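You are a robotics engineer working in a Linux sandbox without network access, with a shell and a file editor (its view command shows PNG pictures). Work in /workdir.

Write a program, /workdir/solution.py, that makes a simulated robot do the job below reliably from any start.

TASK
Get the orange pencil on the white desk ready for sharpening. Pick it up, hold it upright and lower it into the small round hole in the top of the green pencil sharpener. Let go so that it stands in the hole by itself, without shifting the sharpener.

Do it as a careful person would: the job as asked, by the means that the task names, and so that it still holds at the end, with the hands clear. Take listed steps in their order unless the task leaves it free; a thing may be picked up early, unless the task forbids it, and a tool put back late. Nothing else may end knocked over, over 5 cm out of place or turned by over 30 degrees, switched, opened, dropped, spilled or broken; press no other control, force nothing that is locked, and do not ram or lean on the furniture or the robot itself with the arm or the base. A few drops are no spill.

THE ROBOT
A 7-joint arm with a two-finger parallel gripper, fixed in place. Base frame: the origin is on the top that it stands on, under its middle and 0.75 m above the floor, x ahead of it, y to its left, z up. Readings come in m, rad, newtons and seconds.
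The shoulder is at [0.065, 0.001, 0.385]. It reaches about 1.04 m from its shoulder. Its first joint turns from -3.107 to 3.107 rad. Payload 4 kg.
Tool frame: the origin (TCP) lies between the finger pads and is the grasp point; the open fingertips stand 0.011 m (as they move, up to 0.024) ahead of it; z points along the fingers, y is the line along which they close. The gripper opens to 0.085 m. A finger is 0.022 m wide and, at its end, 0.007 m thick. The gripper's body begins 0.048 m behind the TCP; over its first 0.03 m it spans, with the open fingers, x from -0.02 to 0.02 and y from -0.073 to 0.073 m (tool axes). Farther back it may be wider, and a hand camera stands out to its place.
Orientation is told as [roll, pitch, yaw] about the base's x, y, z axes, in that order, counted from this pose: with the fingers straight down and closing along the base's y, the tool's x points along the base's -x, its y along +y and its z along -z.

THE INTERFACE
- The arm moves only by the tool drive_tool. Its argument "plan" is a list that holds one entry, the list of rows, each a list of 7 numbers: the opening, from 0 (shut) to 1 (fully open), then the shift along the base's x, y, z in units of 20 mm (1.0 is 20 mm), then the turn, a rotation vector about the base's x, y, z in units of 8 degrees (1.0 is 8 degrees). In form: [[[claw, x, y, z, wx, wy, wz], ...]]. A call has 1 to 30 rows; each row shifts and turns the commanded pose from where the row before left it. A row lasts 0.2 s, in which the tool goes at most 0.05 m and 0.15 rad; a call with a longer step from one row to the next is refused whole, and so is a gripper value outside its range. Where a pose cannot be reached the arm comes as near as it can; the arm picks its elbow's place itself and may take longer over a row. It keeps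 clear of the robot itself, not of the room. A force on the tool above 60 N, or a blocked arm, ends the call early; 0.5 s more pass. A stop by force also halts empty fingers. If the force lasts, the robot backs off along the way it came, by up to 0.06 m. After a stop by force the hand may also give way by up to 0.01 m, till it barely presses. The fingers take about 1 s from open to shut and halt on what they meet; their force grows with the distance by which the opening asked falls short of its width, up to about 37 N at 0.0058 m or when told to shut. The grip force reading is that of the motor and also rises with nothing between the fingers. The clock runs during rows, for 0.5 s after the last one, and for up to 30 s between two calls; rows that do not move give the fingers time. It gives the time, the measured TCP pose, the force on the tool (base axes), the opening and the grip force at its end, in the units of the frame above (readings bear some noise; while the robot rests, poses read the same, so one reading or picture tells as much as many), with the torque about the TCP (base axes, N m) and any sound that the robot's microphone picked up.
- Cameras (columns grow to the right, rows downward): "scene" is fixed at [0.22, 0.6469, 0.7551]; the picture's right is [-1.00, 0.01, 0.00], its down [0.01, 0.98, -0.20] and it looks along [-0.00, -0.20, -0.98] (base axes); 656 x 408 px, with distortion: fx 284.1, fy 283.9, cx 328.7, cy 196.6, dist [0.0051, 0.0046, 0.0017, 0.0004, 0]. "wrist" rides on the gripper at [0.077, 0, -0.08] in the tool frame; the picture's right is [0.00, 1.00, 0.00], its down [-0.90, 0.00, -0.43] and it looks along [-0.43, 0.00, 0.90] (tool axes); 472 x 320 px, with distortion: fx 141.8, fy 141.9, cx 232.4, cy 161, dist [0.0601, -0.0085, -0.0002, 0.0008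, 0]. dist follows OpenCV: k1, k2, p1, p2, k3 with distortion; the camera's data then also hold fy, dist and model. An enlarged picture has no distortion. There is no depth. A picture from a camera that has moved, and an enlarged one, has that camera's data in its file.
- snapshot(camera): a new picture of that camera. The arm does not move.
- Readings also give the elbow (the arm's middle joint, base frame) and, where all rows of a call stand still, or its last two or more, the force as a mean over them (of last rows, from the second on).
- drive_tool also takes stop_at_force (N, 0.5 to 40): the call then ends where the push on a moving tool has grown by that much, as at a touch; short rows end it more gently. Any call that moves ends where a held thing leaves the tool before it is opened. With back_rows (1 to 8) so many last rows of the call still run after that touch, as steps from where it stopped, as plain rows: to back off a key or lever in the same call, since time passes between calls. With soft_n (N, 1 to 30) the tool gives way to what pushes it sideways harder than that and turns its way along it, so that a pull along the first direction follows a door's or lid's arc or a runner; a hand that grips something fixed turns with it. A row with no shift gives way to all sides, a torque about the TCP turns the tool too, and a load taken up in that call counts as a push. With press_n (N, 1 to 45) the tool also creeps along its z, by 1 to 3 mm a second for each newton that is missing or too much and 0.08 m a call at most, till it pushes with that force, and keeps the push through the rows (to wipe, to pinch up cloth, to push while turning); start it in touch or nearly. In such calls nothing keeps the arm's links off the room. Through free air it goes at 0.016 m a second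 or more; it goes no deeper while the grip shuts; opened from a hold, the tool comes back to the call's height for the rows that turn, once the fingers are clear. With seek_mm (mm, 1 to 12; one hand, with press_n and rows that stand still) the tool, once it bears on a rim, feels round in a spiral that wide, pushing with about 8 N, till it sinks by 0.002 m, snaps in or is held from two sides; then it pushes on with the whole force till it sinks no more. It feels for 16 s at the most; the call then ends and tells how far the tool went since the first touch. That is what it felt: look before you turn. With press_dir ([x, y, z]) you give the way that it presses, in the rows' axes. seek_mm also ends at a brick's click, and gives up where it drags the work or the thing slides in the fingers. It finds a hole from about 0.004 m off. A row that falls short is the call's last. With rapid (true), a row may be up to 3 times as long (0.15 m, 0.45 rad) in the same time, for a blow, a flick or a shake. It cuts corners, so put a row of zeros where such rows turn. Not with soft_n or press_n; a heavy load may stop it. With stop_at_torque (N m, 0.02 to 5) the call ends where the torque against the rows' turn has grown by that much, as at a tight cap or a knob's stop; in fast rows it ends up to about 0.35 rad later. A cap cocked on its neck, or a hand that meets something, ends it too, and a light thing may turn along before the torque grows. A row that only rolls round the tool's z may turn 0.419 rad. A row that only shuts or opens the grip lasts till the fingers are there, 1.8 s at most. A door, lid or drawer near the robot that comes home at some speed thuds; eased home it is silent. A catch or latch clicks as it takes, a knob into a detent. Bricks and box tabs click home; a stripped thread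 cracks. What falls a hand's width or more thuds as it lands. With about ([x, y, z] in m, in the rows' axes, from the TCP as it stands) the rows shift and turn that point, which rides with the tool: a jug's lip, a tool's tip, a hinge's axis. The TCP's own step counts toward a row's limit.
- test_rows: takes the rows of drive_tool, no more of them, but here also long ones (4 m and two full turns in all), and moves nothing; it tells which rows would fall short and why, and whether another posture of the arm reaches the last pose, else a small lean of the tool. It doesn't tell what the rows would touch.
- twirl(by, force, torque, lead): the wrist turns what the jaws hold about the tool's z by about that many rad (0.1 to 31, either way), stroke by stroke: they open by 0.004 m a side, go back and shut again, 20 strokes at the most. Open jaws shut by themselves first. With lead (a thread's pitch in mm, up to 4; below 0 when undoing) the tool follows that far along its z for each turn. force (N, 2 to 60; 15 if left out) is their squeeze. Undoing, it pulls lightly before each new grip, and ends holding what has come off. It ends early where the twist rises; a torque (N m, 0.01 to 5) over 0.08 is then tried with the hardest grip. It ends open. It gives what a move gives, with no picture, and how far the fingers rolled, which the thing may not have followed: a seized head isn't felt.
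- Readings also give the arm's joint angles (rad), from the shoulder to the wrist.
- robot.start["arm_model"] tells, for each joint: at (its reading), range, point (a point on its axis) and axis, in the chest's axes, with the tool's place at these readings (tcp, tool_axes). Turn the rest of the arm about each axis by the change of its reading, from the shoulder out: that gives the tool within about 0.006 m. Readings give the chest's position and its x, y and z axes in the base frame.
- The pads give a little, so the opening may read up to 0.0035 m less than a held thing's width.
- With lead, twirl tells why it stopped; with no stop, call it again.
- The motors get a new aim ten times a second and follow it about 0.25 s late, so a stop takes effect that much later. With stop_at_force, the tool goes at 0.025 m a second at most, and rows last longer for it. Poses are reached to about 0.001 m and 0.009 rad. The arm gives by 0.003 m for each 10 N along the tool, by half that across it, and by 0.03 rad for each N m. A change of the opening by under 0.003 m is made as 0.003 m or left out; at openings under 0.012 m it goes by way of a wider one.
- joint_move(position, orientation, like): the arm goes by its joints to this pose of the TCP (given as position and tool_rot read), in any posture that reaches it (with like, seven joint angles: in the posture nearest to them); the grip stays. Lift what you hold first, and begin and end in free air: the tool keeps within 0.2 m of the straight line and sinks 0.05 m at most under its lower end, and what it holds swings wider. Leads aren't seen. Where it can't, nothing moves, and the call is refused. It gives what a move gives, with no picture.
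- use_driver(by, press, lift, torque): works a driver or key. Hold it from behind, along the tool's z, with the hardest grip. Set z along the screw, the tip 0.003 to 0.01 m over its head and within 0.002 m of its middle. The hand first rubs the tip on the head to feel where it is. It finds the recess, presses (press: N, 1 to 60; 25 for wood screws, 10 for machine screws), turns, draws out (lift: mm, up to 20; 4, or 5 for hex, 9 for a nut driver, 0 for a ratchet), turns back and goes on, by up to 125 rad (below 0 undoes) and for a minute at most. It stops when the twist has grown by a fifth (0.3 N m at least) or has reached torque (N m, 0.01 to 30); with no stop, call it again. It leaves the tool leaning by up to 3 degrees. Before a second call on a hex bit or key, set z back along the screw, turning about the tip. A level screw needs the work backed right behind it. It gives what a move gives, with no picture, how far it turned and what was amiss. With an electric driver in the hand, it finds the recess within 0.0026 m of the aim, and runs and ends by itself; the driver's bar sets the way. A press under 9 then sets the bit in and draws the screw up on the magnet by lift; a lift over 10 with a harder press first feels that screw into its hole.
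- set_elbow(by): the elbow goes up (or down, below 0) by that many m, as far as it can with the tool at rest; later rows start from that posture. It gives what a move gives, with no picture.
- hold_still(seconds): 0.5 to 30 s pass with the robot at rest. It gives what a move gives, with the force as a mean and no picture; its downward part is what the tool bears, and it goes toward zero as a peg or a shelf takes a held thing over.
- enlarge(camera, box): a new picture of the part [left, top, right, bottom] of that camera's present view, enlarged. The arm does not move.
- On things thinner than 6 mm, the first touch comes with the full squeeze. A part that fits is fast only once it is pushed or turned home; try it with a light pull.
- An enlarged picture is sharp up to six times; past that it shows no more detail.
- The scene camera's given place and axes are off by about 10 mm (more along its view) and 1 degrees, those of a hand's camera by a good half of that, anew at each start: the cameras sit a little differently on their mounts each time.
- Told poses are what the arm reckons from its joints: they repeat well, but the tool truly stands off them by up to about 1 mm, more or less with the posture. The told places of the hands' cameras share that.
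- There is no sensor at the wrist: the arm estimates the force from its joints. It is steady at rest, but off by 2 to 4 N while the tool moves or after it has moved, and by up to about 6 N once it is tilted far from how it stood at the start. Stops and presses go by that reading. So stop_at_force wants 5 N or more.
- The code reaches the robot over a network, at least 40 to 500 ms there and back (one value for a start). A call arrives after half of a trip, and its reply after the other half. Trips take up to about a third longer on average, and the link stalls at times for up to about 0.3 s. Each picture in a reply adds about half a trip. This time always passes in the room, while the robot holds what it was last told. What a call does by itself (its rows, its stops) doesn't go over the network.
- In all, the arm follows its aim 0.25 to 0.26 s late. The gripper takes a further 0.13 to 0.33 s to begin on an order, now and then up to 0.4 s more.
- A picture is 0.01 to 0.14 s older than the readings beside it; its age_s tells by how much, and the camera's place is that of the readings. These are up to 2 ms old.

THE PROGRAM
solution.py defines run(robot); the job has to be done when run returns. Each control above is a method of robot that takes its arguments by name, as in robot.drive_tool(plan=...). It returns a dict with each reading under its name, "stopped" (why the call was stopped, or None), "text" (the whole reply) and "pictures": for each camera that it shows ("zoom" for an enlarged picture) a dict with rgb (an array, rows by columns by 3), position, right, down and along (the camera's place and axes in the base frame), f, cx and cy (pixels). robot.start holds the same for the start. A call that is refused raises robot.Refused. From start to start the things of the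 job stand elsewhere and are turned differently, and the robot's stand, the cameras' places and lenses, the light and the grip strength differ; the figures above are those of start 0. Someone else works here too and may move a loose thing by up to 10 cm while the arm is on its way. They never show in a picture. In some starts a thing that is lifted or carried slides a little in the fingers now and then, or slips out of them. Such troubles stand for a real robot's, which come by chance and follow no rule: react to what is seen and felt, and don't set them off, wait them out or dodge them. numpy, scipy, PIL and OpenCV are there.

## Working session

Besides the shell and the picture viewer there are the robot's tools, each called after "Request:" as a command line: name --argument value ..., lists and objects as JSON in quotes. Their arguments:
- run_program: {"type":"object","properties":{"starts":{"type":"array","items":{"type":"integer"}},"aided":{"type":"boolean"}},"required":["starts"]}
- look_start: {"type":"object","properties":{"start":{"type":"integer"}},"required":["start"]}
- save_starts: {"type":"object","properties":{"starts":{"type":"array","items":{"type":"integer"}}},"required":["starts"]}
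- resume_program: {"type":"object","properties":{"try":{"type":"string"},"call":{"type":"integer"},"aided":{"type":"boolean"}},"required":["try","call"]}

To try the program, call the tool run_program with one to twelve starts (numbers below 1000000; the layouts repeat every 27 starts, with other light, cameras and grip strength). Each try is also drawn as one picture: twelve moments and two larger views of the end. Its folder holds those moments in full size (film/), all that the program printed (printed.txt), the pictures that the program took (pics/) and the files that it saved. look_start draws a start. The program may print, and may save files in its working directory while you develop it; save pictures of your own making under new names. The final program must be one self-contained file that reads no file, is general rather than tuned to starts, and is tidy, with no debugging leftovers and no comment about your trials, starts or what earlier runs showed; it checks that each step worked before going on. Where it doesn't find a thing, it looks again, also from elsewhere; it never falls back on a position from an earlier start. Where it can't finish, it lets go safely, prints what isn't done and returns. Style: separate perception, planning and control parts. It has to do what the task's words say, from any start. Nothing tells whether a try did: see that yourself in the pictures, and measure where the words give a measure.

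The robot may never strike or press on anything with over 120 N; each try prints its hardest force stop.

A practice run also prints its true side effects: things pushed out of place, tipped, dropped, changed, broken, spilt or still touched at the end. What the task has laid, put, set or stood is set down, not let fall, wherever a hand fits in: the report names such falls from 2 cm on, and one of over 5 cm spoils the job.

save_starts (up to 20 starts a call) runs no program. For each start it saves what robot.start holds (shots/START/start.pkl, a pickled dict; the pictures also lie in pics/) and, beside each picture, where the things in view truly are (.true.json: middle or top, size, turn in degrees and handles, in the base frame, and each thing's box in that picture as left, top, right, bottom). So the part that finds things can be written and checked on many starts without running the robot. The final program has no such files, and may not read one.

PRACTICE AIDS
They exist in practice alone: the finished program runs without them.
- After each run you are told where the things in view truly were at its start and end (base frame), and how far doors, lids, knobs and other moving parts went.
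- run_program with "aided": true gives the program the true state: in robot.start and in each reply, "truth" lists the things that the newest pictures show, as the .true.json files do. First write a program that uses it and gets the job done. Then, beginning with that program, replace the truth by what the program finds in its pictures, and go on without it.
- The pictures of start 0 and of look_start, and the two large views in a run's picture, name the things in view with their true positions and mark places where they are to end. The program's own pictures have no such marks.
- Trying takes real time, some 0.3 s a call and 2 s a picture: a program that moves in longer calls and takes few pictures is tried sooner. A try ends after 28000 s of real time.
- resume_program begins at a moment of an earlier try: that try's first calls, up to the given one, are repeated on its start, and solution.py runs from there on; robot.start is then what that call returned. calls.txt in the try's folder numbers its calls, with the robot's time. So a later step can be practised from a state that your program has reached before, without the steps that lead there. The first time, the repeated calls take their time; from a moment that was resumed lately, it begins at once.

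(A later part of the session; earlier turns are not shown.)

```bash
cd /workdir && cat src/40_pencil.py src/50_stereo.py
```

```text
# ------------------------------------------------------------------------------------------------
# Perception: the pencil
# ------------------------------------------------------------------------------------------------

def spot_pencils(view, around, height=PENCIL_RADIUS, most=3):
    """Rough guesses at a lying pencil, likeliest first: thin orange bars between pale sides.
    Which end is the point is left open."""
    step, side, third = 0.002, 6, 18
    grid = level_grid(level(around) + height * UP, 0.6, step)
    size = len(grid)
    middle = ((size - 1) / 2,) * 2
    orange = orangeness(view.colours(grid)) * view.shows(grid).astype(np.float32)
    best, heading = np.zeros_like(orange), np.zeros_like(orange)
    for degrees in range(0, 180, 3):
        spin = cv2.getRotationMatrix2D(middle, degrees, 1.0)
        bars = cv2.blur(cv2.warpAffine(orange, spin, (size, size)), (third + 1, 3))
        sides = np.maximum(np.roll(bars, side, 0), np.roll(bars, -side, 0))
        ridge = bars - sides - np.maximum(sides - 0.08, 0)
        thirds = np.stack([np.roll(ridge, shift, 1) for shift in (-third, 0, third)])
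        score = np.minimum(thirds.mean(axis=0), 2 * thirds.min(axis=0))
        score = cv2.warpAffine(score, spin, (size, size), flags=cv2.WARP_INVERSE_MAP | cv2.INTER_LINEAR)
        heading[score > best] = np.radians(degrees)
        best = np.maximum(best, score)
    guesses = []
    while len(guesses) < most and best.max() > 0.06:
        row, col = np.unravel_index(np.argmax(best), best.shape)
        back = np.array([np.cos(heading[row, col]), np.sin(heading[row, col]), 0.0])
        guesses.append(Pencil(grid[row, col] - back * PENCIL_LENGTH / 2, back))
        best[np.linalg.norm(grid - grid[row, col], axis=-1) < 0.06] = 0
    return guesses


def strip_points(view, pencil, stations, offsets):
    """Points beside the pencil's axis, square to the line of sight: one row for each station."""
    across = unit(np.cross(pencil.back, pencil.middle - view.pose.p))
    return pencil.at(stations)[:, None] + offsets[:, None] * across


class Trace(NamedTuple):
    """What one picture shows of the pencil: pixels on both edges of its barrel, and the pencil
    as it would be at the guessed distance from the camera."""
    view: View
    edges: np.ndarray
    pencil: Pencil


def trace_barrel(view, guess, reach, last=PAINT_TO):
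    """Follow the orange barrel within reach of a guess, up to `last` from the point."""
    step = 0.0002
    half = round(PENCIL_RADIUS / step)
    stations = np.linspace(PAINT_FROM + 0.003, last - 0.003, 40)
    offsets = np.arange(-reach - 3 * PENCIL_RADIUS, reach + 3 * PENCIL_RADIUS, step)
    points = strip_points(view, guess, stations, offsets)
    orange = np.mean([orangeness(view.colours(points + shift * guess.back))
                      for shift in (-0.0005, 0.0, 0.0005)], axis=0) * view.shows(points)
    core = ndimage.uniform_filter1d(orange, 3 * half // 2, axis=1)
    flank = ndimage.uniform_filter1d(orange, half // 2, axis=1)
    ridge = core - np.maximum(np.roll(flank, 3 * half // 2, 1), np.roll(flank, -3 * half // 2, 1))

    ends = np.array(list(product(range(2 * half, len(offsets) - 2 * half, 3), repeat=2)))
    lines = np.linspace(ends[:, 0], ends[:, 1], len(stations), axis=1).round().astype(int)
    rows = np.arange(len(stations))
    line = lines[np.argmax(np.maximum(ridge[rows, lines], 0).sum(axis=1))]
    contrast = ridge[rows, line]

    found = []
    for row in rows[contrast > max(0.10, 0.6 * np.percentile(contrast, 85))]:
        col = line[row]
        sides = (orange[row, col - 2 * half:col + 1][::-1], orange[row, col:col + 2 * half + 1])
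        left, right = (crossing(side, (core[row, col] + side[-half // 2:].mean()) / 2) for side in sides)
        if 1.4 * half < left + right < 2.8 * half:
            found.append((stations[row], offsets[col] - left * step, offsets[col] + right * step))
    found = np.array(found).reshape(-1, 3)
    for tolerance in (0.001, 0.0004, 0.0004):
        if len(found) < 10:
            return None
        slope, offset = np.polyfit(found[:, 0], found[:, 1:].mean(axis=1), 1)
        found = found[np.abs(found[:, 1:].mean(axis=1) - slope * found[:, 0] - offset) < tolerance]
    across = unit(points[0, 1] - points[0, 0])
    edges = view.project(guess.at(found[:, 0])[:, None] + found[:, 1:, None] * across)
    return Trace(view, edges, Pencil(guess.tip + offset * across, unit(guess.back + slope * across)))


def slide_to_fit(view, pencil, reach, last=PENCIL_LENGTH + 0.008, scales=(1.0,)):
    """Slide a traced pencil along itself until point, paint, ferrule and rubber lie where the
    picture has them. Gives the misfit (0 is perfect), the pencil and its apparent scale."""
    step = 0.0005
    stations = np.arange(-0.012 - reach, 1.2 * last + reach, step)
    offsets = PENCIL_RADIUS * np.r_[-1.7, 1.7, np.linspace(-0.8, 0.8, 7)]
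    points = strip_points(view, pencil, stations, offsets)
    orange = orangeness(view.colours(points))
    profile = orange[:, 2:].mean(axis=1) - orange[:, :2].mean(axis=1)
    profile = np.clip(profile / max(np.percentile(profile, 75), 0.1), 0, 1)
    seen = view.shows(points[:, 5])
    model_at = np.arange(-0.008, last, step)
    model = np.interp(model_at, [0.001, PAINT_FROM - 0.001, PAINT_FROM + 0.001, PAINT_TO - 0.001,
                                 PAINT_TO + 0.001, RUBBER_FROM - 0.001, RUBBER_FROM + 0.001,
                                 PENCIL_LENGTH - 0.001, PENCIL_LENGTH + 0.001],
                      [0, 0.65, 1, 1, 0, 0, 0.5, 0.5, 0])
    shifts = np.arange(-reach, reach, step)
    fits = []
    for scale in scales:
        at = shifts[:, None] + scale * model_at
        error = np.where(np.interp(at, stations, seen) > 0.5, np.interp(at, stations, profile) - model, 0.3)
        misfit = np.sqrt(np.mean(error ** 2, axis=1))
        fits.append((misfit.min(), shifts[np.argmin(misfit)], scale))
    misfit, shift, scale = min(fits)
    return misfit, Pencil(pencil.at(shift), pencil.back), scale


def trace_whole(view, guess, reach=0.02):
    """Trace a pencil that shows from end to end, and tell its point from its rubber."""
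    trace = trace_barrel(view, guess, reach)
    if trace is None:
        return None
    flipped = Pencil(trace.pencil.at(PENCIL_LENGTH), -trace.pencil.back)
    fits = sorted((slide_to_fit(view, way, 0.05, scales=np.arange(0.9, 1.17, 0.01))
                   for way in (trace.pencil, flipped)), key=lambda fit: fit[0])
    if fits[0][0] > 0.16 or fits[1][0] ** 2 - fits[0][0] ** 2 < 0.01:
        return None
    _, pencil, scale = fits[0]
    nearer = Pencil(view.pose.p + (pencil.tip - view.pose.p) / scale, pencil.back)
    return trace_barrel(view, nearer, 0.003)


def trace_front(view, guess, reach, last):
    """Trace the pencil from its point to `last`, where the hand hides the rest."""
    trace = trace_barrel(view, guess, reach, last)
    if trace is None:
        return None
    misfit, pencil, _ = slide_to_fit(view, trace.pencil, 0.035, last=0.035)
    if misfit > 0.15:
        return None
    slid = (pencil.tip - trace.pencil.tip) @ pencil.back
    return trace_barrel(view, pencil, 0.003, max(last - slid, 0.04))


def lay_flat(trace, height=PENCIL_RADIUS):
    """The traced pencil, if it lies level with its axis at this height."""
    pixels = trace.view.project(trace.pencil.at(np.array([0.0, PENCIL_LENGTH / 2])))
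    tip, middle = trace.view.on_plane(pixels, height)
    return Pencil(tip, unit(middle - tip))


def fit_pencil(traces, prior, doubt):
    """The pencil that fits the traces, of which the first also fixes its point. `doubt` tells how
    far the prior may be off: sideways, in m, at the station `doubt[0]`, and in rad."""
    station, sideways, turned = doubt
    basis = axes(prior.back, np.cross(prior.back, traces[0].view.pose.p - prior.tip))

    def pencil_of(x):
        back = unit(basis @ np.r_[x[3:], 1.0])
        return Pencil(prior.at(station) + basis @ x[:3] - station * back, back)

    def residuals(x):
        pencil = pencil_of(x)
        parts = [x[:2] / sideways, x[3:] / turned]
        for view, edges, _ in traces:
            across = unit(np.cross(pencil.back, view.rays(edges.mean(axis=1))))
            parts.append(across @ (pencil.tip - view.pose.p) / (0.0001 * np.sqrt(len(edges))))
        view, _, seen = traces[0]
        ray = unit(seen.tip - view.pose.p)
        lengthwise = unit(pencil.back - ray * (ray @ pencil.back))
        return np.concatenate(parts + [[lengthwise @ (pencil.tip - seen.tip) / 0.0005]])

    return pencil_of(least_squares(residuals, np.zeros(5), x_scale=[0.001] * 3 + [0.01] * 2).x)


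# ------------------------------------------------------------------------------------------------
# Perception: the things around
# ------------------------------------------------------------------------------------------------

def stereo_points(views):
    """Base-frame points on edges and print, by a plane sweep through views that are shifted
    against the first one."""
    reference, window = views[0], (5, 5)
    pixels = np.stack(np.meshgrid(np.arange(reference.size[0]), np.arange(reference.size[1])), axis=-1)
    rays = reference.rays(pixels[:int(0.75 * reference.size[1])])
    rays = (rays / (rays @ reference.pose.R[:, 2])[..., None]).astype(np.float32)

    def detail(view):
        grey = np.sqrt(view.rgb.mean(axis=2) + 10)
        return cv2.GaussianBlur(grey, (0, 0), 0.7) - cv2.GaussianBlur(grey, (0, 0), 2.5)

    images = [detail(view) for view in views]
    own = images[0][:len(rays)]
    power = cv2.blur(own * own, window)
    floor = 2 * np.percentile(power, 15) + 0.001
    nearness = np.arange(0.0, 7.0, 0.06)
    scores = []
    for near in nearness:
        points = reference.pose.p + rays / max(near, 1e-3)
        agreement = []
        for view, image in zip(views[1:], images[1:]):
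            other = cv2.remap(image, view.project(points).astype(np.float32), None, cv2.INTER_LINEAR)
            agreement.append(2 * cv2.blur(own * other, window)
                             / (power + cv2.blur(other * other, window) + floor))
        scores.append(np.mean(agreement, axis=0))
    scores = np.array(scores)
    best = np.clip(scores.argmax(axis=0), 1, len(nearness) - 2)
    before, peak, after = (np.take_along_axis(scores, best[None] + k, axis=0)[0] for k in (-1, 0, 1))
    rival = np.where(np.abs(np.arange(len(nearness))[:, None, None] - best) > 4, scores, -1).max(axis=0)
    near = 0.06 * (best + np.clip((after - before) / (4 * peak - 2 * (before + after) + 1e-6), -0.5, 0.5))
    sure = (peak > 0.8) & (peak - rival > 0.15) & (near > 1.0)
    slope = np.hypot(*np.gradient(own))
    sure &= slope > 0.8 * ndimage.maximum_filter(slope, 5)
    return reference.pose.p + rays[sure] / near[sure, None]


def raised_points(points, pencil):
    """Those stereo points that belong to things standing on the desk, other than the pencil."""
    points = points[(points[:, 2] > 0.004) & (points[:, 2] < 0.5)]
    if pencil is not None:
        on_pencil = KDTree(level(pencil.at(np.linspace(0, PENCIL_LENGTH, 40)))).query(level(points))[0] < 0.014
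        points = points[~(on_pencil & (points[:, 2] < pencil.middle[2] + 0.025))]
    return points[KDTree(points).query_ball_point(points, 0.010, return_length=True) >= 3]
```

```bash
cd /workdir && cat src/60_plan.py
```

```text
# ------------------------------------------------------------------------------------------------
# Planning
# ------------------------------------------------------------------------------------------------

class Surroundings:
    """Everything seen on the desk, taken as solid from there down."""
    CELL, HALF = 0.003, 0.66
    LEVELS = np.array([0.0, 0.016, 0.03, 0.045, 0.06, 0.09, 0.135, 0.17, 0.25, 0.55])
    TALL, TALL_MARGIN = 0.16, 0.012      # a tall thing may stand on a wider, featureless one

    def __init__(self, points, mouth):
        grid = level_grid(level(mouth), self.HALF, self.CELL)
        self.corner = grid[0, 0, :2]
        from_hole = np.linalg.norm(grid - level(mouth), axis=-1)
        heights = np.select([from_hole < 0.06, from_hole < 0.075], [SHARPENER_HEIGHT + RING_HEIGHT, 0.015])
        np.maximum.at(heights, self._cells(points, len(grid)), points[:, 2])
        tall = heights > self.TALL
        if tall.any():
            heights[ndimage.distance_transform_edt(~tall) * self.CELL < self.TALL_MARGIN] = self.LEVELS[-1]
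        self.distances = np.stack([ndimage.distance_transform_edt(heights <= floor) * self.CELL
                                   if np.any(heights > floor) else np.ones_like(heights)
                                   for floor in self.LEVELS[:-1]], axis=-1)

    def _cells(self, points, size):
        cells = np.clip(np.round((points[..., :2] - self.corner) / self.CELL).astype(int), 0, size - 1)
        return cells[..., 1], cells[..., 0]

    def clearance(self, pose, balls):
        """The least gap between these (x, y, z, radius) balls of the tool frame and the things."""
        centres = pose.to_base(balls[:, :3])
        beside = self.distances[self._cells(centres, len(self.distances))]
        above = np.maximum(centres[:, 2:] - self.LEVELS[1:], 0)
        return np.min(np.hypot(beside, above).min(axis=1) - balls[:, 3])


def fingertip_reach(opening):
    """How far the fingertips stand ahead of the TCP; they swing forward as they close."""
    return np.sqrt(0.0575 ** 2 - (0.037 - (MAX_OPENING - opening) / 2) ** 2) - 0.033


def hand_balls(opening, held=None):
    """The hand, the wrist and a held pencil as (x, y, z, radius) balls in the tool frame."""
    tip, half, share = fingertip_reach(opening), opening / 2, opening / MAX_OPENING
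    finger = [(half + 0.004, tip - 0.004, 0.004), (half + 0.006, tip - 0.018, 0.006),
              (half + 0.008, tip - 0.032, 0.008), (half + 0.024, tip - 0.051, 0.008),
              (0.041 + 0.024 * share, -0.046 - 0.017 * share, 0.008),
              (0.056 + 0.009 * share, -0.064 - 0.022 * share, 0.008)]
    balls = [(x, side * y, z, r) for y, z, r in finger for side in (-1, 1) for x in (-0.008, 0.008)]
    balls += [(0, 0, z, 0.042) for z in (-0.095, -0.125)]
    balls += [(0, 0, z, 0.047) for z in (-0.16, -0.2, -0.24)] + [(0, 0, -0.3, 0.055)]
    balls += [(0.082, 0, -0.095, 0.024)] + [(0.058, y, -0.165, 0.026) for y in (-0.025, 0, 0.025)]
    if held is not None:
        balls += [(*point, PENCIL_RADIUS) for point in held.at(np.linspace(0, PENCIL_LENGTH, 12))]
    return np.array(balls)


class ArmModel:
    """The arm with its elbow up, to foresee how far its elbow and wrist have to bend and roll."""

    def __init__(self, start):
        model = start["arm_model"]
        points = np.array(model["point"])
        self.shoulder = np.array(start["chest position"]) + points[1]
        self.upper_arm = np.linalg.norm(points[3] - points[1])
        self.forearm = np.linalg.norm(points[5] - points[3])
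        self.hand = np.linalg.norm(model["tcp"] - points[5])
        self.limits = np.array(model["range"])[[3, 5, 6], 1]

    def outward(self, point):
        return unit(level(point - self.shoulder))

    def _bends(self, point, z):
        """The elbow's and the wrist's bend, and the tool's orientation at zero roll."""
        span = point - self.hand * z - self.shoulder
        a, b, c = self.upper_arm, self.forearm, np.linalg.norm(span)
        elbow = np.arccos(np.clip((c * c - a * a - b * b) / (2 * a * b), -1, 1))
        droop = np.arccos(np.clip((c * c + b * b - a * a) / (2 * b * c), -1, 1))
        forearm = axes(span, -UP) @ np.array([np.sin(droop), 0, np.cos(droop)])
        return elbow, angle(forearm, z), axes(z, forearm)

    def joints(self, pose):
        """The elbow's bend, the wrist's bend and the wrist's roll at this pose."""
        elbow, wrist, zero = self._bends(pose.p, pose.R[:, 2])
        x = pose.R[:, 0] @ zero
        return np.array([elbow, wrist, np.arctan2(-x[1], x[0])])

    def pose(self, point, z, roll):
        return Pose(point, self._bends(point, unit(z))[2] @ turn(-roll * UP))

    def strain(self, pose):
        """By how many rad the pose leaves the easy range of the elbow and the wrist's bend."""
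        elbow, wrist, _ = self.joints(pose)
        return max(0, elbow - self.limits[0] + 0.15, 0.3 - elbow, wrist - self.limits[1] + 0.12, 0.3 - wrist)

    def path(self, start, start_roll, goal, pace=1.0):
        """Poses from start to goal, one for each row, with the roll kept inside its range."""
        own_roll, goal_roll = self.joints(start)[2], self.joints(goal)[2]
        own_roll += 2 * np.pi * np.round((start_roll - own_roll) / (2 * np.pi))
        if abs(goal_roll) > self.limits[2] - 0.1 and goal_roll * own_roll < 0:
            goal_roll -= np.copysign(2 * np.pi, goal_roll)
        tilt = swing(start.R[:, 2], goal.R[:, 2])
        rows = 1
        while True:
            poses = [self.pose(start.p + t * (goal.p - start.p), turn(t * tilt) @ start.R[:, 2],
                               own_roll + t * (goal_roll - own_roll)) for t in np.linspace(0, 1, rows + 1)]
            longest = max(max(np.linalg.norm(b.p - a.p) / 0.04, np.linalg.norm(turn_between(a.R, b.R)) / 0.13)
                          for a, b in zip(poses, poses[1:])) / pace
            if longest <= 1:
                return poses[1:], goal_roll
            if rows > 400:
                raise Trouble("the wrist has no smooth way to the next pose")
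            rows = int(np.ceil(rows * longest))


def plan_route(model, around, balls, start, start_roll, goal, turning_point, pace):
    """The simplest route that keeps clear: direct, over the top, or by way of a place to turn."""
    def raised(pose, height):
        return pose.shifted(max(height - pose.p[2], 0) * UP)

    def moved(pose, point):
        return model.pose(point, pose.R[:, 2], model.joints(pose)[2])

    options = [[goal]]
    for height in (max(start.p[2], goal.p[2]), 0.26):
        above_start, above_goal = raised(start, height), raised(goal, height)
        point = level(turning_point) + max(height, 0.2) * UP
        options += [[above_start, above_goal, goal],
                    [above_start, Pose(point, start.R), moved(goal, point), above_goal, goal]]
    wanted = min(0.03, around.clearance(start, balls) - 0.003, around.clearance(goal, balls) - 0.003)
    routes = []
    for stops in options:
        poses, roll = [start], start_roll
        for stop in stops:
            leg, roll = model.path(poses[-1], roll, stop, pace)
            poses += leg
        lack = max(0, wanted - min(around.clearance(pose, balls) for pose in poses))
        strain = max(map(model.strain, poses)) - max(model.strain(start), model.strain(goal))
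        routes.append((lack + 0.05 * strain, poses[1:]))
        if routes[-1][0] < 1e-6:
            break
    fault, poses = min(routes, key=lambda route: route[0])
    if fault > 0.02:
        raise Trouble("there is no clear route to the next pose")
    return poses


class Grasp(NamedTuple):
    """The pencil's point is on the camera's side of the hand, so that the camera sees it go in."""
    station: float      # how far from the point the pads take it
    lean: float         # how far the fingers slant toward the point
    opening: float
    offset: float       # of the hand from the pencil, along the tool's y: closing draws it away

    def pose(self, pencil, opening):
        """The pose, at this opening, at which the pads' lowest corners just clear the desk."""
        down = unit(pencil.back * (pencil.back @ UP) - UP)
        R = axes(np.cos(self.lean) * down - np.sin(self.lean) * pencil.back, -pencil.back)
        corner = np.array([0.011 * np.clip(-self.lean / 0.1, -1, 1), -self.offset, fingertip_reach(opening)])
        return Pose(pencil.at(self.station) + (PENCIL_RADIUS - 0.0008) * down - R @ corner, R)


def plan_grasp(model, around, pencil):
    """The plainest grasp that keeps the hand clear; beside a wall the hand stands off to one side."""
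    spreads = [(0.028, 0.0), (0.020, 0.0)] + [(opening, side * (opening / 2 - 0.008))
                                              for opening in (0.04, 0.06, MAX_OPENING) for side in (-1, 1)]
    stations = (0.07, 0.08, 0.09, 0.10, 0.11, 0.12)
    ranked = []
    for station, lean, (opening, offset) in product(stations, np.radians([0, 7, 15, 22, 30]), spreads):
        if station > 0.101 + 0.1 * lean:
            continue
        grasp = Grasp(station, lean, opening, offset)
        gap = min(around.clearance(grasp.pose(pencil, w), hand_balls(w))
                  for w in (opening, opening / 2, 2 * PENCIL_RADIUS))
        cost = (300 * max(0, 0.008 - gap) + 40 * max(0, 0.025 - gap) + 25 * abs(offset)
                + 15 * abs(opening - 0.028) + 20 * abs(station - 0.09) + 1.5 * abs(lean - np.radians(15))
                + 20 * model.strain(grasp.pose(pencil, opening)))
        ranked.append((cost, gap, grasp))
    _, gap, grasp = min(ranked)
    if gap < -0.008:
        raise Trouble("the hand does not fit round the pencil where it lies")
    return grasp


def upright_pose(held, side, tip):
    """The pose that holds the pencil upright with its point at `tip` and the hand toward `side`."""
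    R = axes(UP, -side) @ axes(held.back, UP).T
    return Pose(tip - R @ held.tip, R)


def plan_side(model, around, held, mouth, scene_camera):
    """The side of the hole for the hand: easy for the arm, clear of things, and such that the
    scene camera looks across the hand camera's line of sight."""
    toward_scene = unit(level(scene_camera - mouth))
    ranked = []
    for degrees in np.r_[90:131:5, -115:-89:5]:
        side = turn(np.radians(degrees) * UP) @ model.outward(mouth)
        pose = upright_pose(held, side, mouth - HOLE_DEPTH * UP)
        crossing_angle = abs(np.cross(side, toward_scene)[2])
        cost = (20 * model.strain(pose) + 200 * max(0, 0.02 - around.clearance(pose, hand_balls(0.06)))
                + 4 * max(0, 0.7 - crossing_angle) + 0.01 * abs(abs(degrees) - 105) + 0.5 * (degrees < 0))
        ranked.append((cost, degrees, side))
    return min(ranked)[2]


def viewing_pose(model, target, distance, z, roll):
    """A pose with the target in the hand camera's clear view, that far from the camera."""
    in_tool = HAND_CAMERA + distance * unit(np.array([-0.15, 0.0, 1.0]))
    pose = model.pose(target - distance * unit(z), z, roll)
    for _ in range(3):
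        pose = model.pose(target - pose.R @ in_tool, z, roll)
    return pose
```

```bash
cd /workdir && cat src/70_control.py dev/hooks.py
```

```text
# ------------------------------------------------------------------------------------------------
# Control
# ------------------------------------------------------------------------------------------------

class Arm:
    """Moves the tool, and keeps track of where it was told to be and where it is."""

    def __init__(self, robot):
        self.robot = robot
        self.reading = robot.start
        self.aim = self.pose
        self.opening = MAX_OPENING

    @property
    def pose(self):
        return Pose.of(self.reading)

    @property
    def roll(self):
        return self.reading["joint angles"][6]

    @property
    def holds_pencil(self):
        return self.opening == 0 and 0.002 < self.reading["grip_width"] < 0.011

    def _row(self, start, goal):
        return [float(value) for value in (self.opening / MAX_OPENING, *(goal.p - start.p) / 0.02,
                                           *np.degrees(turn_between(start.R, goal.R)) / 8)]

    def follow(self, poses, **options):
        """Drive through these poses, one for each row; raises Trouble where the tool stops short."""
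        poses = list(poses) + [poses[-1]]
        for first in range(0, len(poses), 30):
            part = poses[first:first + 30]
            rows = [self._row(a, b) for a, b in zip([self.aim] + part, part)]
            self.reading = self.robot.drive_tool(plan=[rows], **options)
            self.aim = part[-1]
            short = (np.linalg.norm(self.pose.p - self.aim.p) > 0.006
                     or np.linalg.norm(turn_between(self.pose.R, self.aim.R)) > 0.04)
            if self.reading["stopped"] or short:
                self.aim = self.pose
                raise Trouble(self.reading["stopped"] or "the arm fell short of its aim")

    def straight(self, goal, step=0.02, **options):
        """A short straight move in rows of at most `step`."""
        shift, spin = goal.p - self.aim.p, turn_between(self.aim.R, goal.R)
        rows = int(np.ceil(max(np.linalg.norm(shift) / step, np.linalg.norm(spin) / 0.08, 1)))
        self.follow([Pose(self.aim.p + t * shift, turn(t * spin) @ self.aim.R)
                     for t in np.arange(1, rows + 1) / rows], **options)

    def trim(self, goal, **options):
        """Move by what the measured pose lacks, which takes out the arm's standing error."""
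        self.straight(Pose(self.aim.p + goal.p - self.pose.p, goal.R @ self.pose.R.T @ self.aim.R), **options)

    def grip(self, opening):
        self.opening = opening
        self.reading = self.robot.drive_tool(plan=[[self._row(self.aim, self.aim)]])


class Camera:
    """Takes pictures, with what has been learnt about the camera's mount and colour cast."""

    def __init__(self, robot, name):
        self.robot, self.name = robot, name
        self.mount = np.zeros(6)
        self.whole = robot.start["pictures"][name]
        self.gains = white_gains(self.whole)

    def view(self, picture):
        return View(picture, self.mount, self.gains)

    def snapshot(self):
        self.whole = self.robot.snapshot(camera=self.name)["pictures"][self.name]
        return self.view(self.whole)

    def zoom(self, points, margin):
        """An enlarged view round these points, for a camera that has not moved since its last
        snapshot; None if they are out of view."""
        whole = self.view(self.whole)
        points = np.reshape(points, (-1, 3))
        pixels = whole.project(points)[whole.shows(points, 2)]
        if len(pixels) == 0:
            return None
        half = np.maximum(np.ptp(pixels, axis=0) / 2 + margin / whole.pixel_size(points.mean(axis=0)),
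                          whole.size / 12)
        middle = (pixels.min(axis=0) + pixels.max(axis=0)) / 2
        box = np.clip([middle - half, middle + half], 0, whole.size).round().astype(int)
        return self.view(self.robot.enlarge(camera=self.name, box=box.ravel().tolist())["pictures"]["zoom"])

    def sight_ring(self, near, reach=0.03):
        """(picture, pixel) of the hole's mouth, or None."""
        view = self.zoom(near, 0.025 + reach / 2)
        pixel = None if view is None else measure_ring(view, near, reach)
        return None if pixel is None else (view.picture, pixel)

    def search_ring(self):
        """The mouth of the hole, if it shows anywhere in the camera's view."""
        for near in spot_rings(self.snapshot())[:2]:
            sighting = self.sight_ring(near)
            if sighting:
                return self.view(sighting[0]).on_plane(sighting[1], SHARPENER_HEIGHT)
        return None

    def trace_pencil(self, guess, reach=0.02):
        view = self.zoom(guess.at(np.linspace(-0.01, PENCIL_LENGTH + 0.01, 9)), reach + 0.01)
        return None if view is None else trace_whole(view, guess, reach)

    def search_pencil(self, around):
        """A trace of the lying pencil, if it shows anywhere in the camera's view."""
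        for guess in spot_pencils(self.snapshot(), around):
            trace = self.trace_pencil(guess)
            if trace:
                return trace
        return None


class Job:
    ATTEMPTS = 6
    LOOK_HEIGHT = 0.10

    def __init__(self, robot):
        self.robot = robot
        self.arm = Arm(robot)
        self.model = ArmModel(robot.start)
        self.scene, self.wrist = Camera(robot, "scene"), Camera(robot, "wrist")
        self.mouth = None           # the middle of the hole, level with the sharpener's top
        self.around = None
        self.calibrated = False
        self.scene_marks = []
        self.held = None            # the pencil in the tool frame
        self.pinch = None           # the place on the pads where it was taken, in the tool frame

    # -- moving --

    def travel(self, goal):
        arm = self.arm
        pace = 1.0 if self.held is None else 0.7
        if self.around is None:
            poses, _ = self.model.path(arm.aim, arm.roll, goal, pace)
        else:
            turning_point = self.mouth + 0.13 * self.model.outward(self.mouth)
            poses = plan_route(self.model, self.around, hand_balls(arm.opening, self.held),
                               arm.aim, arm.roll, goal, turning_point, pace)
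        arm.follow(poses)

    # -- looking --

    def lookouts(self):
        """Go to one high viewpoint after another, across the arm's front."""
        outward = self.model.outward(self.arm.aim.p if self.mouth is None else self.mouth)
        for degrees in (0, -25, 25, -50, 50, -75):
            heading = turn(np.radians(degrees) * UP) @ outward
            point = level(self.model.shoulder) + 0.44 * heading + 0.40 * UP
            self.travel(self.model.pose(point, 0.3 * heading - UP, np.pi / 2))
            yield

    def find_sharpener(self):
        mouth = self.scene.search_ring()
        if mouth is None:
            mouth = next((m for _ in self.lookouts() if (m := self.wrist.search_ring()) is not None), None)
        if mouth is None:
            raise Trouble("the sharpener's hole was not found")
        self.mouth = mouth

    def sight_mouth(self):
        """Sight the hole with the hand camera, wherever it now is in its view."""
        self.wrist.snapshot()
        sighting = self.wrist.sight_ring(self.mouth)
        if sighting is None and (mouth := self.wrist.search_ring()) is not None:
            sighting = self.wrist.sight_ring(mouth)
        if sighting is None:
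            self.mouth = None
            raise Trouble("the hand camera does not see the hole")
        self.mouth = self.wrist.view(sighting[0]).on_plane(sighting[1], SHARPENER_HEIGHT)
        return sighting

    def calibrate(self):
        """Look at the hole from several poses, which gives its place and the hand camera's mount."""
        outward = self.model.outward(self.mouth)
        sightings = []
        for distance, inward, roll in ((0.32, 0.0, 1.6), (0.17, 0.0, 2.4), (0.18, 0.45, 1.3),
                                       (0.17, 0.0, -0.7), (0.26, 0.15, 0.3)):
            self.travel(viewing_pose(self.model, self.mouth, distance, -UP - inward * outward, roll))
            sightings.append(self.sight_mouth())
        mount, mouth, miss = calibrate_hand_camera(sightings, self.mouth)
        if miss > 0.0015:
            raise Trouble("the views of the hole disagree")
        self.wrist.mount, self.mouth, self.calibrated = mount, mouth, True

    def survey(self):
        """Map the things on the desk from above the sharpener, and find the pencil."""
        outward = self.model.outward(self.mouth)
        point = level(self.model.shoulder) + 0.44 * outward + 0.37 * UP
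        middle = self.model.pose(point, 0.5 * outward - UP, np.pi / 2)
        views = []
        for x, y in ((0.06, 0), (0, 0.06), (-0.06, 0), (0, -0.06), (0, 0)):
            self.travel(middle.shifted(middle.R @ np.array([x, y, 0.0])))
            views.insert(0, self.wrist.snapshot())
        try:
            pencil = self.find_pencil()
        finally:
            points = stereo_points(views)
        self.around = Surroundings(raised_points(points, pencil), self.mouth)
        return pencil

    def find_pencil(self):
        """The lying pencil. Where both cameras see it, its ends also mark the scene camera."""
        by_wrist, by_scene = self.wrist.search_pencil(self.mouth), self.scene.search_pencil(self.mouth)
        if by_wrist and by_scene and not self.scene_marks:
            pencil, ends = lay_flat(by_wrist), np.array([0.0, PENCIL_LENGTH])
            if pencil.gap_to(lay_flat(by_scene)) < 0.06:
                pixels = by_scene.view.project(by_scene.pencil.at(ends))
                self.scene_marks = [(by_scene.view.picture, pixel, point, 0.002)
                                    for pixel, point in zip(pixels, pencil.at(ends))]
        trace = by_wrist or by_scene or next(
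            (t for _ in self.lookouts() if (t := self.wrist.search_pencil(self.mouth))), None)
        if trace is None:
            raise Trouble("the pencil was not found")
        return lay_flat(trace)

    def trace_point(self, guess, reach, last):
        """Trace the pencil ahead of the fingers with the hand camera."""
        self.wrist.snapshot()
        view = self.wrist.zoom(guess.at(np.linspace(-0.02, last, 6)), 0.01)
        return None if view is None else trace_front(view, guess, reach, last)

    # -- picking up --

    def approach(self, pencil):
        """Come down round the pencil, looking again on the way. Gives it and the grasp."""
        arm = self.arm
        for _ in range(4):
            grasp = plan_grasp(self.model, self.around, pencil)
            self.travel(grasp.pose(pencil, grasp.opening).shifted(self.LOOK_HEIGHT * UP))
            arm.grip(max(grasp.opening, 0.04))
            self.wrist.snapshot()
            trace = self.wrist.trace_pencil(pencil) or self.wrist.search_pencil(self.mouth)
            if trace is None:
                raise Trouble("the pencil is no longer under the hand")
            expected, pencil = pencil, lay_flat(trace)
            if pencil.gap_to(expected) > 0.008:
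                continue
            arm.grip(grasp.opening)
            low = grasp.pose(pencil, grasp.opening)
            arm.straight(low.shifted(0.06 * UP))
            arm.straight(low.shifted(0.015 * UP), step=0.005, stop_at_force=10)
            trace = self.trace_point(pencil, 0.008, grasp.station - 0.015)
            if trace and lay_flat(trace).gap_to(pencil) < 0.006:
                arm.trim(low.shifted(0.004 * UP), step=0.004, stop_at_force=10)
                arm.trim(low, step=0.002)
                return pencil, grasp
            arm.straight(low.shifted(self.LOOK_HEIGHT * UP))
        raise Trouble("the pencil does not stay in place")

    def pick(self, pencil):
        arm = self.arm
        pencil, grasp = self.approach(pencil)
        opening = grasp.opening
        while opening > 0.03:       # the fingertips sink as they close, so the hand rises in step
            opening = next(w for w in np.arange(opening, 0.02, -0.001)
                           if w < 0.029 or fingertip_reach(w) > fingertip_reach(opening) + 0.0015)
            arm.trim(grasp.pose(pencil, opening))
            arm.grip(opening)
        arm.grip(0)
        if not arm.holds_pencil:
            raise Trouble("the fingers closed on nothing")
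        drawn = Pencil(pencil.tip + grasp.offset * arm.pose.R[:, 1], pencil.back)
        trace = self.trace_point(drawn, 0.008, grasp.station - 0.015)
        if trace is None:
            raise Trouble("the pencil does not show between the fingers")
        self.held = lay_flat(trace).in_tool(arm.pose)
        self.pinch = self.held.at(grasp.station)
        arm.straight(arm.aim.shifted(0.03 * UP), step=0.008)
        self.check_hold()

    def check_hold(self):
        if not self.arm.holds_pencil:
            raise Trouble("the pencil slipped out of the fingers")

    # -- inserting --

    @property
    def station(self):
        """How far from its point the pencil is held."""
        return (self.pinch - self.held.tip) @ self.held.back

    def refine_mouth(self):
        """Bring the hole's place, and the scene camera, into line with the hand camera's view."""
        self.wrist.snapshot()
        sighting = self.wrist.sight_ring(self.mouth, 0.012)
        if sighting is None:
            raise Trouble("the hole is not under the pencil")
        view = self.wrist.view(sighting[0])
        ray = view.rays(sighting[1])
        self.mouth = view.pose.p + ray * (ray @ (self.mouth - view.pose.p))
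        sighting = self.scene.sight_ring(self.mouth, 0.045)
        if sighting:
            self.scene.mount = calibrate_scene_camera(self.scene_marks + [(*sighting, self.mouth, 0.0002)])
        return sighting is not None

    def refine_held(self, use_scene):
        """Measure how the pencil now sits in the fingers, with both cameras where they see it."""
        self.check_hold()
        pose = self.arm.pose
        guess = self.held.in_base(pose)
        trace = self.trace_point(guess, 0.008, self.station - 0.015)
        if trace is None:
            raise Trouble("the pencil's point does not show")
        traces = [trace]
        if use_scene and (view := self.scene.zoom(guess.at(np.linspace(0, PAINT_TO, 4)), 0.02)):
            traces += filter(None, [trace_barrel(view, guess, 0.015)])
        self.held = fit_pencil(traces, guess, (self.station, 0.002, 0.03)).in_tool(pose)

    def line_up(self, side):
        """Hold the pencil upright with its point just over the hole."""
        arm = self.arm
        self.travel(upright_pose(self.held, side, self.mouth + 0.03 * UP))
        use_scene = self.refine_mouth()
        for _ in range(6):
            self.refine_held(use_scene)
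            goal = upright_pose(self.held, side, self.mouth + 0.012 * UP)
            miss = self.held.in_base(arm.pose).tip - self.held.in_base(goal).tip
            if np.linalg.norm(level(miss)) < 0.001 and abs(miss[2]) < 0.003 and \
                    np.linalg.norm(turn_between(arm.pose.R, goal.R)) < 0.02:
                return
            arm.trim(goal, step=0.006)
        raise Trouble("the pencil's point does not settle over the hole")

    def insert(self):
        arm = self.arm
        side = plan_side(self.model, self.around, self.held, self.mouth, self.scene.view(self.scene.whole).pose.p)
        self.line_up(side)
        for depth in (0.004, 0.018, HOLE_DEPTH - 0.002):
            arm.trim(upright_pose(self.held, side, self.mouth - depth * UP), step=0.002, stop_at_force=6)
            self.check_hold()
        arm.grip(0.03)
        arm.grip(0.06)
        self.held = None
        arm.straight(arm.aim.shifted(0.035 * side + 0.01 * UP), step=0.01)

    def stands_in_hole(self):
        upright = Pencil(self.mouth - HOLE_DEPTH * UP, UP)
        self.wrist.snapshot()
        view = self.wrist.zoom(upright.at(np.linspace(0.03, 0.1, 4)), 0.02)
        return view is not None and trace_barrel(view, upright, 0.012, 0.1) is not None

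    def run(self):
        self.find_sharpener()
        self.calibrate()
        self.pick(self.survey())
        self.insert()
        print(self.stands_in_hole())
        self.arm.straight(self.arm.aim.shifted(0.14 * UP))


def run(robot):
    Job(robot).run()


# ---------------- development logging (not part of the final program) ----------------
import pickle as _pk, functools as _ft
np.set_printoptions(precision=1, suppress=True, linewidth=170)
_LOG = []; _S = {'truth': {}, 'job': None, 'ctx': []}
def _true_pencil():
    return _S['truth'].get('pencil')
class _Spy:
    def __init__(s, r): s._r = r; s.start = r.start; s.Refused = r.Refused; s.n = 0
    def __getattr__(s, name):
        def call(**k):
            r = getattr(s._r, name)(**k); s.n += 1
            for t in r.get('truth') or []: _S['truth'][t['name']] = t
            j = _S['job']
            if r.get('pictures'):
                for p in r['pictures'].values(): pass
                _LOG.append(dict(n=s.n, ctx='/'.join(_S['ctx']), cam=k.get('camera'), kind=name, pic=p, pose=tuple(j.arm.pose), mount=(j.wrist if k.get('camera') == 'wrist' else j.scene).mount.copy(),
                                 gains=(j.wrist if k.get('camera') == 'wrist' else j.scene).gains, mouth=j.mouth, held=None if j.held is None else tuple(j.held), truth=r.get('truth')))
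            if name == 'drive_tool':
                print('  #%d %s rows %d t %.1f p %s F %s w %.4f/%.0f q %s model %s %s %s' % (s.n, _S['ctx'][-1:], len(k['plan'][0]), r['time'], 1000 * np.array(r['position']), r['force'], r['grip_width'], r['finger_force'],
                      [round(x, 2) for x in r['joint angles']], [round(float(x), 2) for x in j.model.joints(Pose.of(r))], r['stopped'] or '', [l for l in r['text'].split('\n') if 'sound' in l or 'short' in l or 'heard' in l] or ''))
            return r
        return call
def _wrap(cls, name, say=None):
    f = getattr(cls, name) if isinstance(cls, type) else cls[name]
    @_ft.wraps(f)
    def g(*a, **k):
        _S['ctx'].append(name)
        try: r = f(*a, **k)
        except Trouble as e:
            if not getattr(e, 'said', 0): print('* TROUBLE in', _S['ctx'], e); e.said = 1
            raise
        finally: _S['ctx'].pop()
        if say: print('*', name, say(r, *a))
        return r
    setattr(cls, name, g) if isinstance(cls, type) else cls.__setitem__(name, g)
def _pen(p): return 'tip %s mid %s back %s' % (1000 * p.tip, 1000 * p.middle, 1000 * p.back)
def _tp():
    t = _true_pencil(); return '' if not t else 'TRUE %s yaw %s tilt %s z %s' % (t['centre'], t['yaw'], t['tilt'], t['foot_top_z'])
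def _held(r, j, *a): return 'held %s | base %s | tip-mouth %s %s' % (_pen(j.held), _pen(j.held.in_base(j.arm.pose)), 1000 * (j.held.in_base(j.arm.pose).tip - j.mouth), _tp())
_says = dict(calibrate=lambda r, j: 'mount %s mouth %s' % (1000 * j.wrist.mount, 1000 * j.mouth), find_pencil=lambda r, j: _pen(r) + _tp(), approach=lambda r, j, p: _pen(r[0]) + _tp(),
             pick=_held, refine_held=_held, refine_mouth=lambda r, j: 'mouth %s scene %s %s' % (1000 * j.mouth, r, 1000 * j.scene.mount), stands_in_hole=lambda r, j: str(r) + _tp())
for _n, _f in list(vars(Job).items()):
    if callable(_f) and not _n.startswith('_') and _n not in ('travel', 'lookouts', 'run', 'check_hold'): _wrap(Job, _n, _says.get(_n))
_wrap(globals(), 'plan_grasp', lambda g, m, ar, p: 'st %.3f lean %.0f w %.3f off %.3f gap %.4f' % (g.station, np.degrees(g.lean), g.opening, g.offset, ar.clearance(g.pose(p, g.opening), hand_balls(g.opening))))
_wrap(globals(), 'plan_side', lambda s, m, ar, h, mo, sc: 'az-45 %.0f scene az-45 %.0f' % (np.degrees(np.arctan2(s[1], s[0])) - 45, np.degrees(np.arctan2(*(sc - mo)[1::-1])) - 45))
_wrap(globals(), 'calibrate_hand_camera', lambda r, *a: 'miss %.2f' % (1000 * r[2]))
_wrap(globals(), 'fit_pencil', lambda r, tr, *a: 'traces %s' % [len(t.edges) for t in tr])
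_rp = raised_points
def raised_points(*a):
    _S['points'] = r = _rp(*a); return r
_init = Job.__init__
def _i(s, robot): _S['job'] = s; _init(s, robot)
Job.__init__ = _i
_run = run
def run(robot):
    try: _run(_Spy(robot))
    finally:
        _pk.dump(dict(log=_LOG, points=_S.get('points'), start={k: v for k, v in robot.start.items() if k != 'pictures'}), open('log.pkl', 'wb'))
        for _ in range(8): print('.' * 120)
```

```bash
cd /workdir && ls runs runs/005_start7 && grep '^\*' runs/005_start7/printed.txt | cut -c1-330; tail -25 runs/005_start7/printed.txt | cut -c1-260; cat dev/sheet.py dev/t2.py dev/t5.py dev/lay.py
```

```text
runs:
003_start0
004_start23
004_start4
004_start9
005_start10
005_start7
005_start9

runs/005_start7:
calls.txt
film
film.png
log.pkl
pics
printed.txt
solution.py
* calibrate_hand_camera miss 0.42
* calibrate mount [-5.5 -1.5 -1.  -2.5  1.1 -1.2] mouth [193.1 335.1 125.3]
* find_pencil tip [451.4 388.4   3.7] mid [370.1 416.3   3.7] back [-945.6  325.3    0. ]TRUE [0.367, 0.421, 0.004] yaw -19.0 tilt 0 z [0.0, 0.008]
* plan_grasp st 0.090 lean 15 w 0.028 off 0.000 gap 0.0295
* plan_grasp st 0.090 lean 15 w 0.028 off 0.000 gap 0.0254
* plan_grasp st 0.070 lean 7 w 0.040 off -0.012 gap 0.0070
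* approach tip [356.7 380.    3.7] mid [275.5 408.4   3.7] back [-944.1  329.5    0. ]TRUE [0.271, 0.41, 0.004] yaw -19.0 tilt 0 z [0.0, 0.008]
* pick held tip [55.7  0.5 29. ] mid [-29.7   0.4  19. ] back [-993.2   -1.3 -116.7] | base tip [357.4 392.8  33.9] mid [276.  420.7  33.9] back [-946.1  324.     0. ] | tip-mouth [164.2  57.7 -91.4] TRUE [0.275, 0.422, 0.034] yaw -19.0 tilt 22 z [0.029, 0.039]
* plan_side az-45 124 scene az-45 68
* refine_mouth mouth [193.  335.6 124.5] scene True [ 1.4  4.3 24.3  6.8 14.6 19. ]
* fit_pencil traces [27, 25]
* refine_held held tip [60.8 -0.5 28.2] mid [-24.4   0.2  16.6] back [-990.7    8.3 -135.5] | base tip [193.8 330.9 152. ] mid [192.3 332.  238. ] back [-17.   12.9 999.8] | tip-mouth [ 0.8 -4.7 27.5] TRUE [0.195, 0.332, 0.245] yaw -147.0 tilt 90 z [0.158, 0.331]
* fit_pencil traces [32, 26]
* refine_held held tip [59.4 -1.  28. ] mid [-25.8   0.2  16. ] back [-990.1   13.4 -139.7] | base tip [193.7 335.9 138.1] mid [193.3 336.2 224.1] back [  -5.1    3.8 1000. ] | tip-mouth [ 0.7  0.3 13.6] TRUE [0.196, 0.335, 0.229] yaw 138.0 tilt 89 z [0.143, 0.315]
* stands_in_hole FalseTRUE [0.2, 0.329, 0.17] yaw 127.0 tilt 82 z [0.085, 0.256]
  #65 ['line_up'] rows 30 t 88.1 p [241.9 376.1 215.8] F [-3.9, 1.7, 2.0] w 0.0065/40 q [1.98, 0.72, 0.52, 1.96, 0.59, 0.79, -0.46] model [1.93, 1.0, -0.75]  
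  #66 ['line_up'] rows 29 t 94.8 p [173.3 335.4 215.7] F [-6.1, 1.9, 5.1] w 0.0065/40 q [1.89, 1.15, -0.18, 1.82, 1.0, 1.69, 0.05] model [1.82, 1.57, 0.15]  
* refine_mouth mouth [193.  335.6 124.5] scene True [ 1.4  4.3 24.3  6.8 14.6 19. ]
* fit_pencil traces [27, 25]
* refine_held held tip [60.8 -0.5 28.2] mid [-24.4   0.2  16.6] back [-990.7    8.3 -135.5] | base tip [193.8 330.9 152. ] mid [192.3 332.  238. ] back [-17.   12.9 999.8] | tip-mouth [ 0.8 -4.7 27.5] TRUE [0.195, 0.332, 0.245] yaw -147.0 tilt 90 z [0.158, 0.3
  #73 ['line_up'] rows 4 t 99.2 p [174.3 339.9 200.7] F [-6.0, 0.5, 4.9] w 0.0065/40 q [1.88, 1.18, -0.18, 1.8, 1.01, 1.67, 0.04] model [1.8, 1.54, 0.13]  
* fit_pencil traces [32, 26]
* refine_held held tip [59.4 -1.  28. ] mid [-25.8   0.2  16. ] back [-990.1   13.4 -139.7] | base tip [193.7 335.9 138.1] mid [193.3 336.2 224.1] back [  -5.1    3.8 1000. ] | tip-mouth [ 0.7  0.3 13.6] TRUE [0.196, 0.335, 0.229] yaw 138.0 tilt 89 z [0.143, 0
  #77 ['insert'] rows 10 t 103.5 p [174.4 339.1 183.6] F [-4.8, -0.1, 5.3] w 0.0065/40 q [1.88, 1.21, -0.18, 1.79, 1.02, 1.65, 0.02] model [1.78, 1.52, 0.12]  
  #78 ['insert'] rows 9 t 106.3 p [174.  338.8 168.9] F [-6.2, 0.7, 4.2] w 0.0065/40 q [1.89, 1.25, -0.18, 1.77, 1.02, 1.64, 0.01] model [1.76, 1.51, 0.1]  
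  #79 ['insert'] rows 11 t 109.3 p [173.2 339.6 149.1] F [-6.9, 0.7, 4.3] w 0.0065/40 q [1.89, 1.29, -0.17, 1.74, 1.03, 1.63, -0.01] model [1.73, 1.5, 0.09]  
  #80 ['insert'] rows 1 t 111.1 p [173.2 339.5 149.1] F [-6.7, 0.0, 3.7] w 0.0299/0 q [1.89, 1.29, -0.17, 1.74, 1.03, 1.62, -0.01] model [1.73, 1.5, 0.08]  
  #81 ['insert'] rows 1 t 112.8 p [173.7 340.  149.6] F [-6.6, 1.8, 5.4] w 0.0595/0 q [1.89, 1.29, -0.17, 1.74, 1.03, 1.62, -0.01] model [1.73, 1.51, 0.08]  
  #82 ['insert'] rows 5 t 114.6 p [139.4 345.7 159.1] F [-4.8, 1.9, 4.4] w 0.0601/0 q [1.88, 1.3, -0.29, 1.68, 1.02, 1.75, -0.02] model [1.67, 1.56, 0.13]  
* stands_in_hole FalseTRUE [0.2, 0.329, 0.17] yaw 127.0 tilt 82 z [0.085, 0.256]
False
  #85 [] rows 9 t 118.1 p [139.2 345.7 299. ] F [-6.6, 1.4, 2.6] w 0.0601/0 q [1.91, 0.96, -0.24, 1.8, 0.95, 1.82, 0.17] model [1.79, 1.69, 0.29]  
........................................................................................................................
........................................................................................................................
........................................................................................................................
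........................................................................................................................
........................................................................................................................
........................................................................................................................
........................................................................................................................
........................................................................................................................
import pickle,sys,numpy as np,cv2
from PIL import Image
def sheet(ims,cols,w,h,out,labels=None):
    rows=(len(ims)+cols-1)//cols
    S=np.zeros((rows*h,cols*w,3),np.uint8)
    for i,im in enumerate(ims):
        s=min(w/im.shape[1],h/im.shape[0])
        r=cv2.resize(im,None,fx=s,fy=s,interpolation=cv2.INTER_CUBIC if s>1 else cv2.INTER_AREA)[:h,:w].copy()
        if labels: cv2.putText(r,str(labels[i]),(4,20),0,0.7,(255,0,255),2)
        S[(i//cols)*h:(i//cols)*h+r.shape[0],(i%cols)*w:(i%cols)*w+r.shape[1]]=r
    Image.fromarray(S).save(out)
if __name__=='__main__':
    for k,rg in enumerate([range(0,9),range(9,18),range(18,27)]):
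        ds=[pickle.load(open(f'shots/{i}/start.pkl','rb')) for i in rg]
        sheet([d['pictures']['scene']['rgb'] for d in ds],3,656,420,f'dev/scene{k}.png',list(rg))
        sheet([d['pictures']['wrist']['rgb'] for d in ds],3,500,340,f'dev/wrist{k}.png',list(rg))
        for i,d in zip(rg,ds):
            s=d['pictures']['scene'];w=d['pictures']['wrist']
            print(i,d['position'],d['tool_rot'],s['position'],s['f'],s['rgb'].shape,s['dist'],w['f'],w['rgb'].shape,np.round(w['position']-d['position'],4),w['along'],w['dist'],w['model'],d['chest position'])
import pickle,sys,json,time
sys.path.insert(0,'dev')
from sol import *
np.set_printoptions(precision=2,suppress=True,linewidth=150)
def tr(i):
    T={}
    for c in ('scene','wrist'):
        for t in json.load(open(f'shots/{i%27}/pics/000_{c}.true.json'))['things']: T[t['name']]=t
    return T
if __name__=='__main__':
  for i in range(27):
    d=pickle.load(open(f'shots/{i}/start.pkl','rb')); h=np.array(tr(i)['sharpener hole']['top']); t=time.time()
    print(i,[[1000*(r-h)[:2] for r in spot_rings(View(d['pictures'][c]))] for c in('scene','wrist')],round(time.time()-t,2))
  for i in (4,9,23):
    L=pickle.load(open(f'runs/004_start{i}/log.pkl','rb')); h=np.array(tr(i)['sharpener hole']['top']); h[2]=.125
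    S=[]
    for n,r,st in L:
        if n.startswith(('calz','sidez','s_hole','survey')):
            p=list(r['pictures'].values())[0]; v=View(p); px=measure_ring(v,h)
            print(i,n,None if px is None else 1000*(v.on_plane(px,.125)-h)[:2],end='; ')
            if px is not None and n!='s_hole': S.append((p,px))
    m,mo,e=calibrate_hand_camera(S,h); print('\n',m*1000,(mo-h)*1000,e*1000)
    print([1000*(View(p,m).on_plane(px,mo[2])-mo)[:2] for p,px in S])
from t3 import *
# planner check against true boxes
def boxpts(c,sz,yaw,top):
    a=np.radians(yaw); R=np.array([[np.cos(a),-np.sin(a)],[np.sin(a),np.cos(a)]])
    g=np.stack(np.meshgrid(np.linspace(-.5,.5,int(sz[0]/.003))*sz[0],np.linspace(-.5,.5,int(sz[1]/.003))*sz[1]),-1).reshape(-1,2)@R.T+c
    return np.c_[g,np.full(len(g),top)]
def world(h):
    u=np.array([1,1])/2**.5;v=np.array([-1,1])/2**.5; f=lambda a,b:h[:2]+a*u+b*v
    return np.vstack([boxpts(f(.527,.06),(.31,.37),45,.159),boxpts(f(.52,.07),(.27,.32),45,.359),boxpts(f(.304,-.13),(.1,.22),-143,.05),boxpts(f(.224,.1),(.062,.022),-115,.012)])
if __name__=='__main__':
  for i in range(27):
    d=pickle.load(open(f'shots/{i}/start.pkl','rb')); h=np.array(tr(i)['sharpener hole']['top']); h[2]=.125; P=tp(tr(i)['pencil'])
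    m=ArmModel(d); A=Surroundings(world(h),h); t=time.time(); g=plan_grasp(m,A,P); t=time.time()-t; po=g.pose(P,g.opening)
    held=Pencil(P.tip+g.offset*po.R[:,1],P.back).in_tool(g.pose(P,.007)); side=plan_side(m,A,held,h,d['pictures']['scene']['position']); ins=upright_pose(held,side,h+.03*UP)
    st=g.pose(P,.007).shifted(.03*UP); B=hand_balls(0,held)
    r=plan_route(m,A,B,st,m.joints(st)[2],ins,h+.13*m.outward(h),.7)
    print(i,m.joints(Pose.of(d))-np.array(d['joint angles'])[[3,5,6]],'st %.2f lean %2.0f w %.3f off %6.3f gap %.3f'%(g.station,np.degrees(g.lean),g.opening,g.offset,A.clearance(po,hand_balls(g.opening))),m.joints(po),'side %4.0f'%(np.degrees(np.arctan2(side[1],side[0]))-45),m.joints(upright_pose(held,side,h-.04*UP)),len(r),'%.3f %.2f'%(min(A.clearance(p,B) for p in r),max(map(m.strain,r))),'%.1f'%t)
import json,numpy as np
names={}
for i in range(27):
    T={}
    for c in ('scene','wrist'):
        for t in json.load(open(f'shots/{i}/pics/000_{c}.true.json'))['things']:
            T[t['name']]=t
    h=np.array(T['sharpener hole']['top']);p=T['pencil']
    u=np.array([1,1])/2**.5;v=np.array([-1,1])/2**.5
    d=np.array(p['centre'][:2])-h[:2]
    print(i,'hole',h,'uv',np.round([h[:2]@u,h[:2]@v],3),'pencil',p['centre'],'rel uv',np.round([d@u,d@v],3),'yaw',p['yaw'],'rel',(p['yaw']-45+180)%360-180,p['size'])
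    for n,t in T.items():
        if 'centre' in t and n!='pencil':
            d=np.array(t['centre'][:2])-h[:2]
            names.setdefault(n,set()).add((round(d@u,2),round(d@v,2),str(t.get('size')),t.get('yaw'),str(t.get('foot_top_z'))))
for n,s in names.items(): print(n,[tuple(map(str,x)) for x in s])
```

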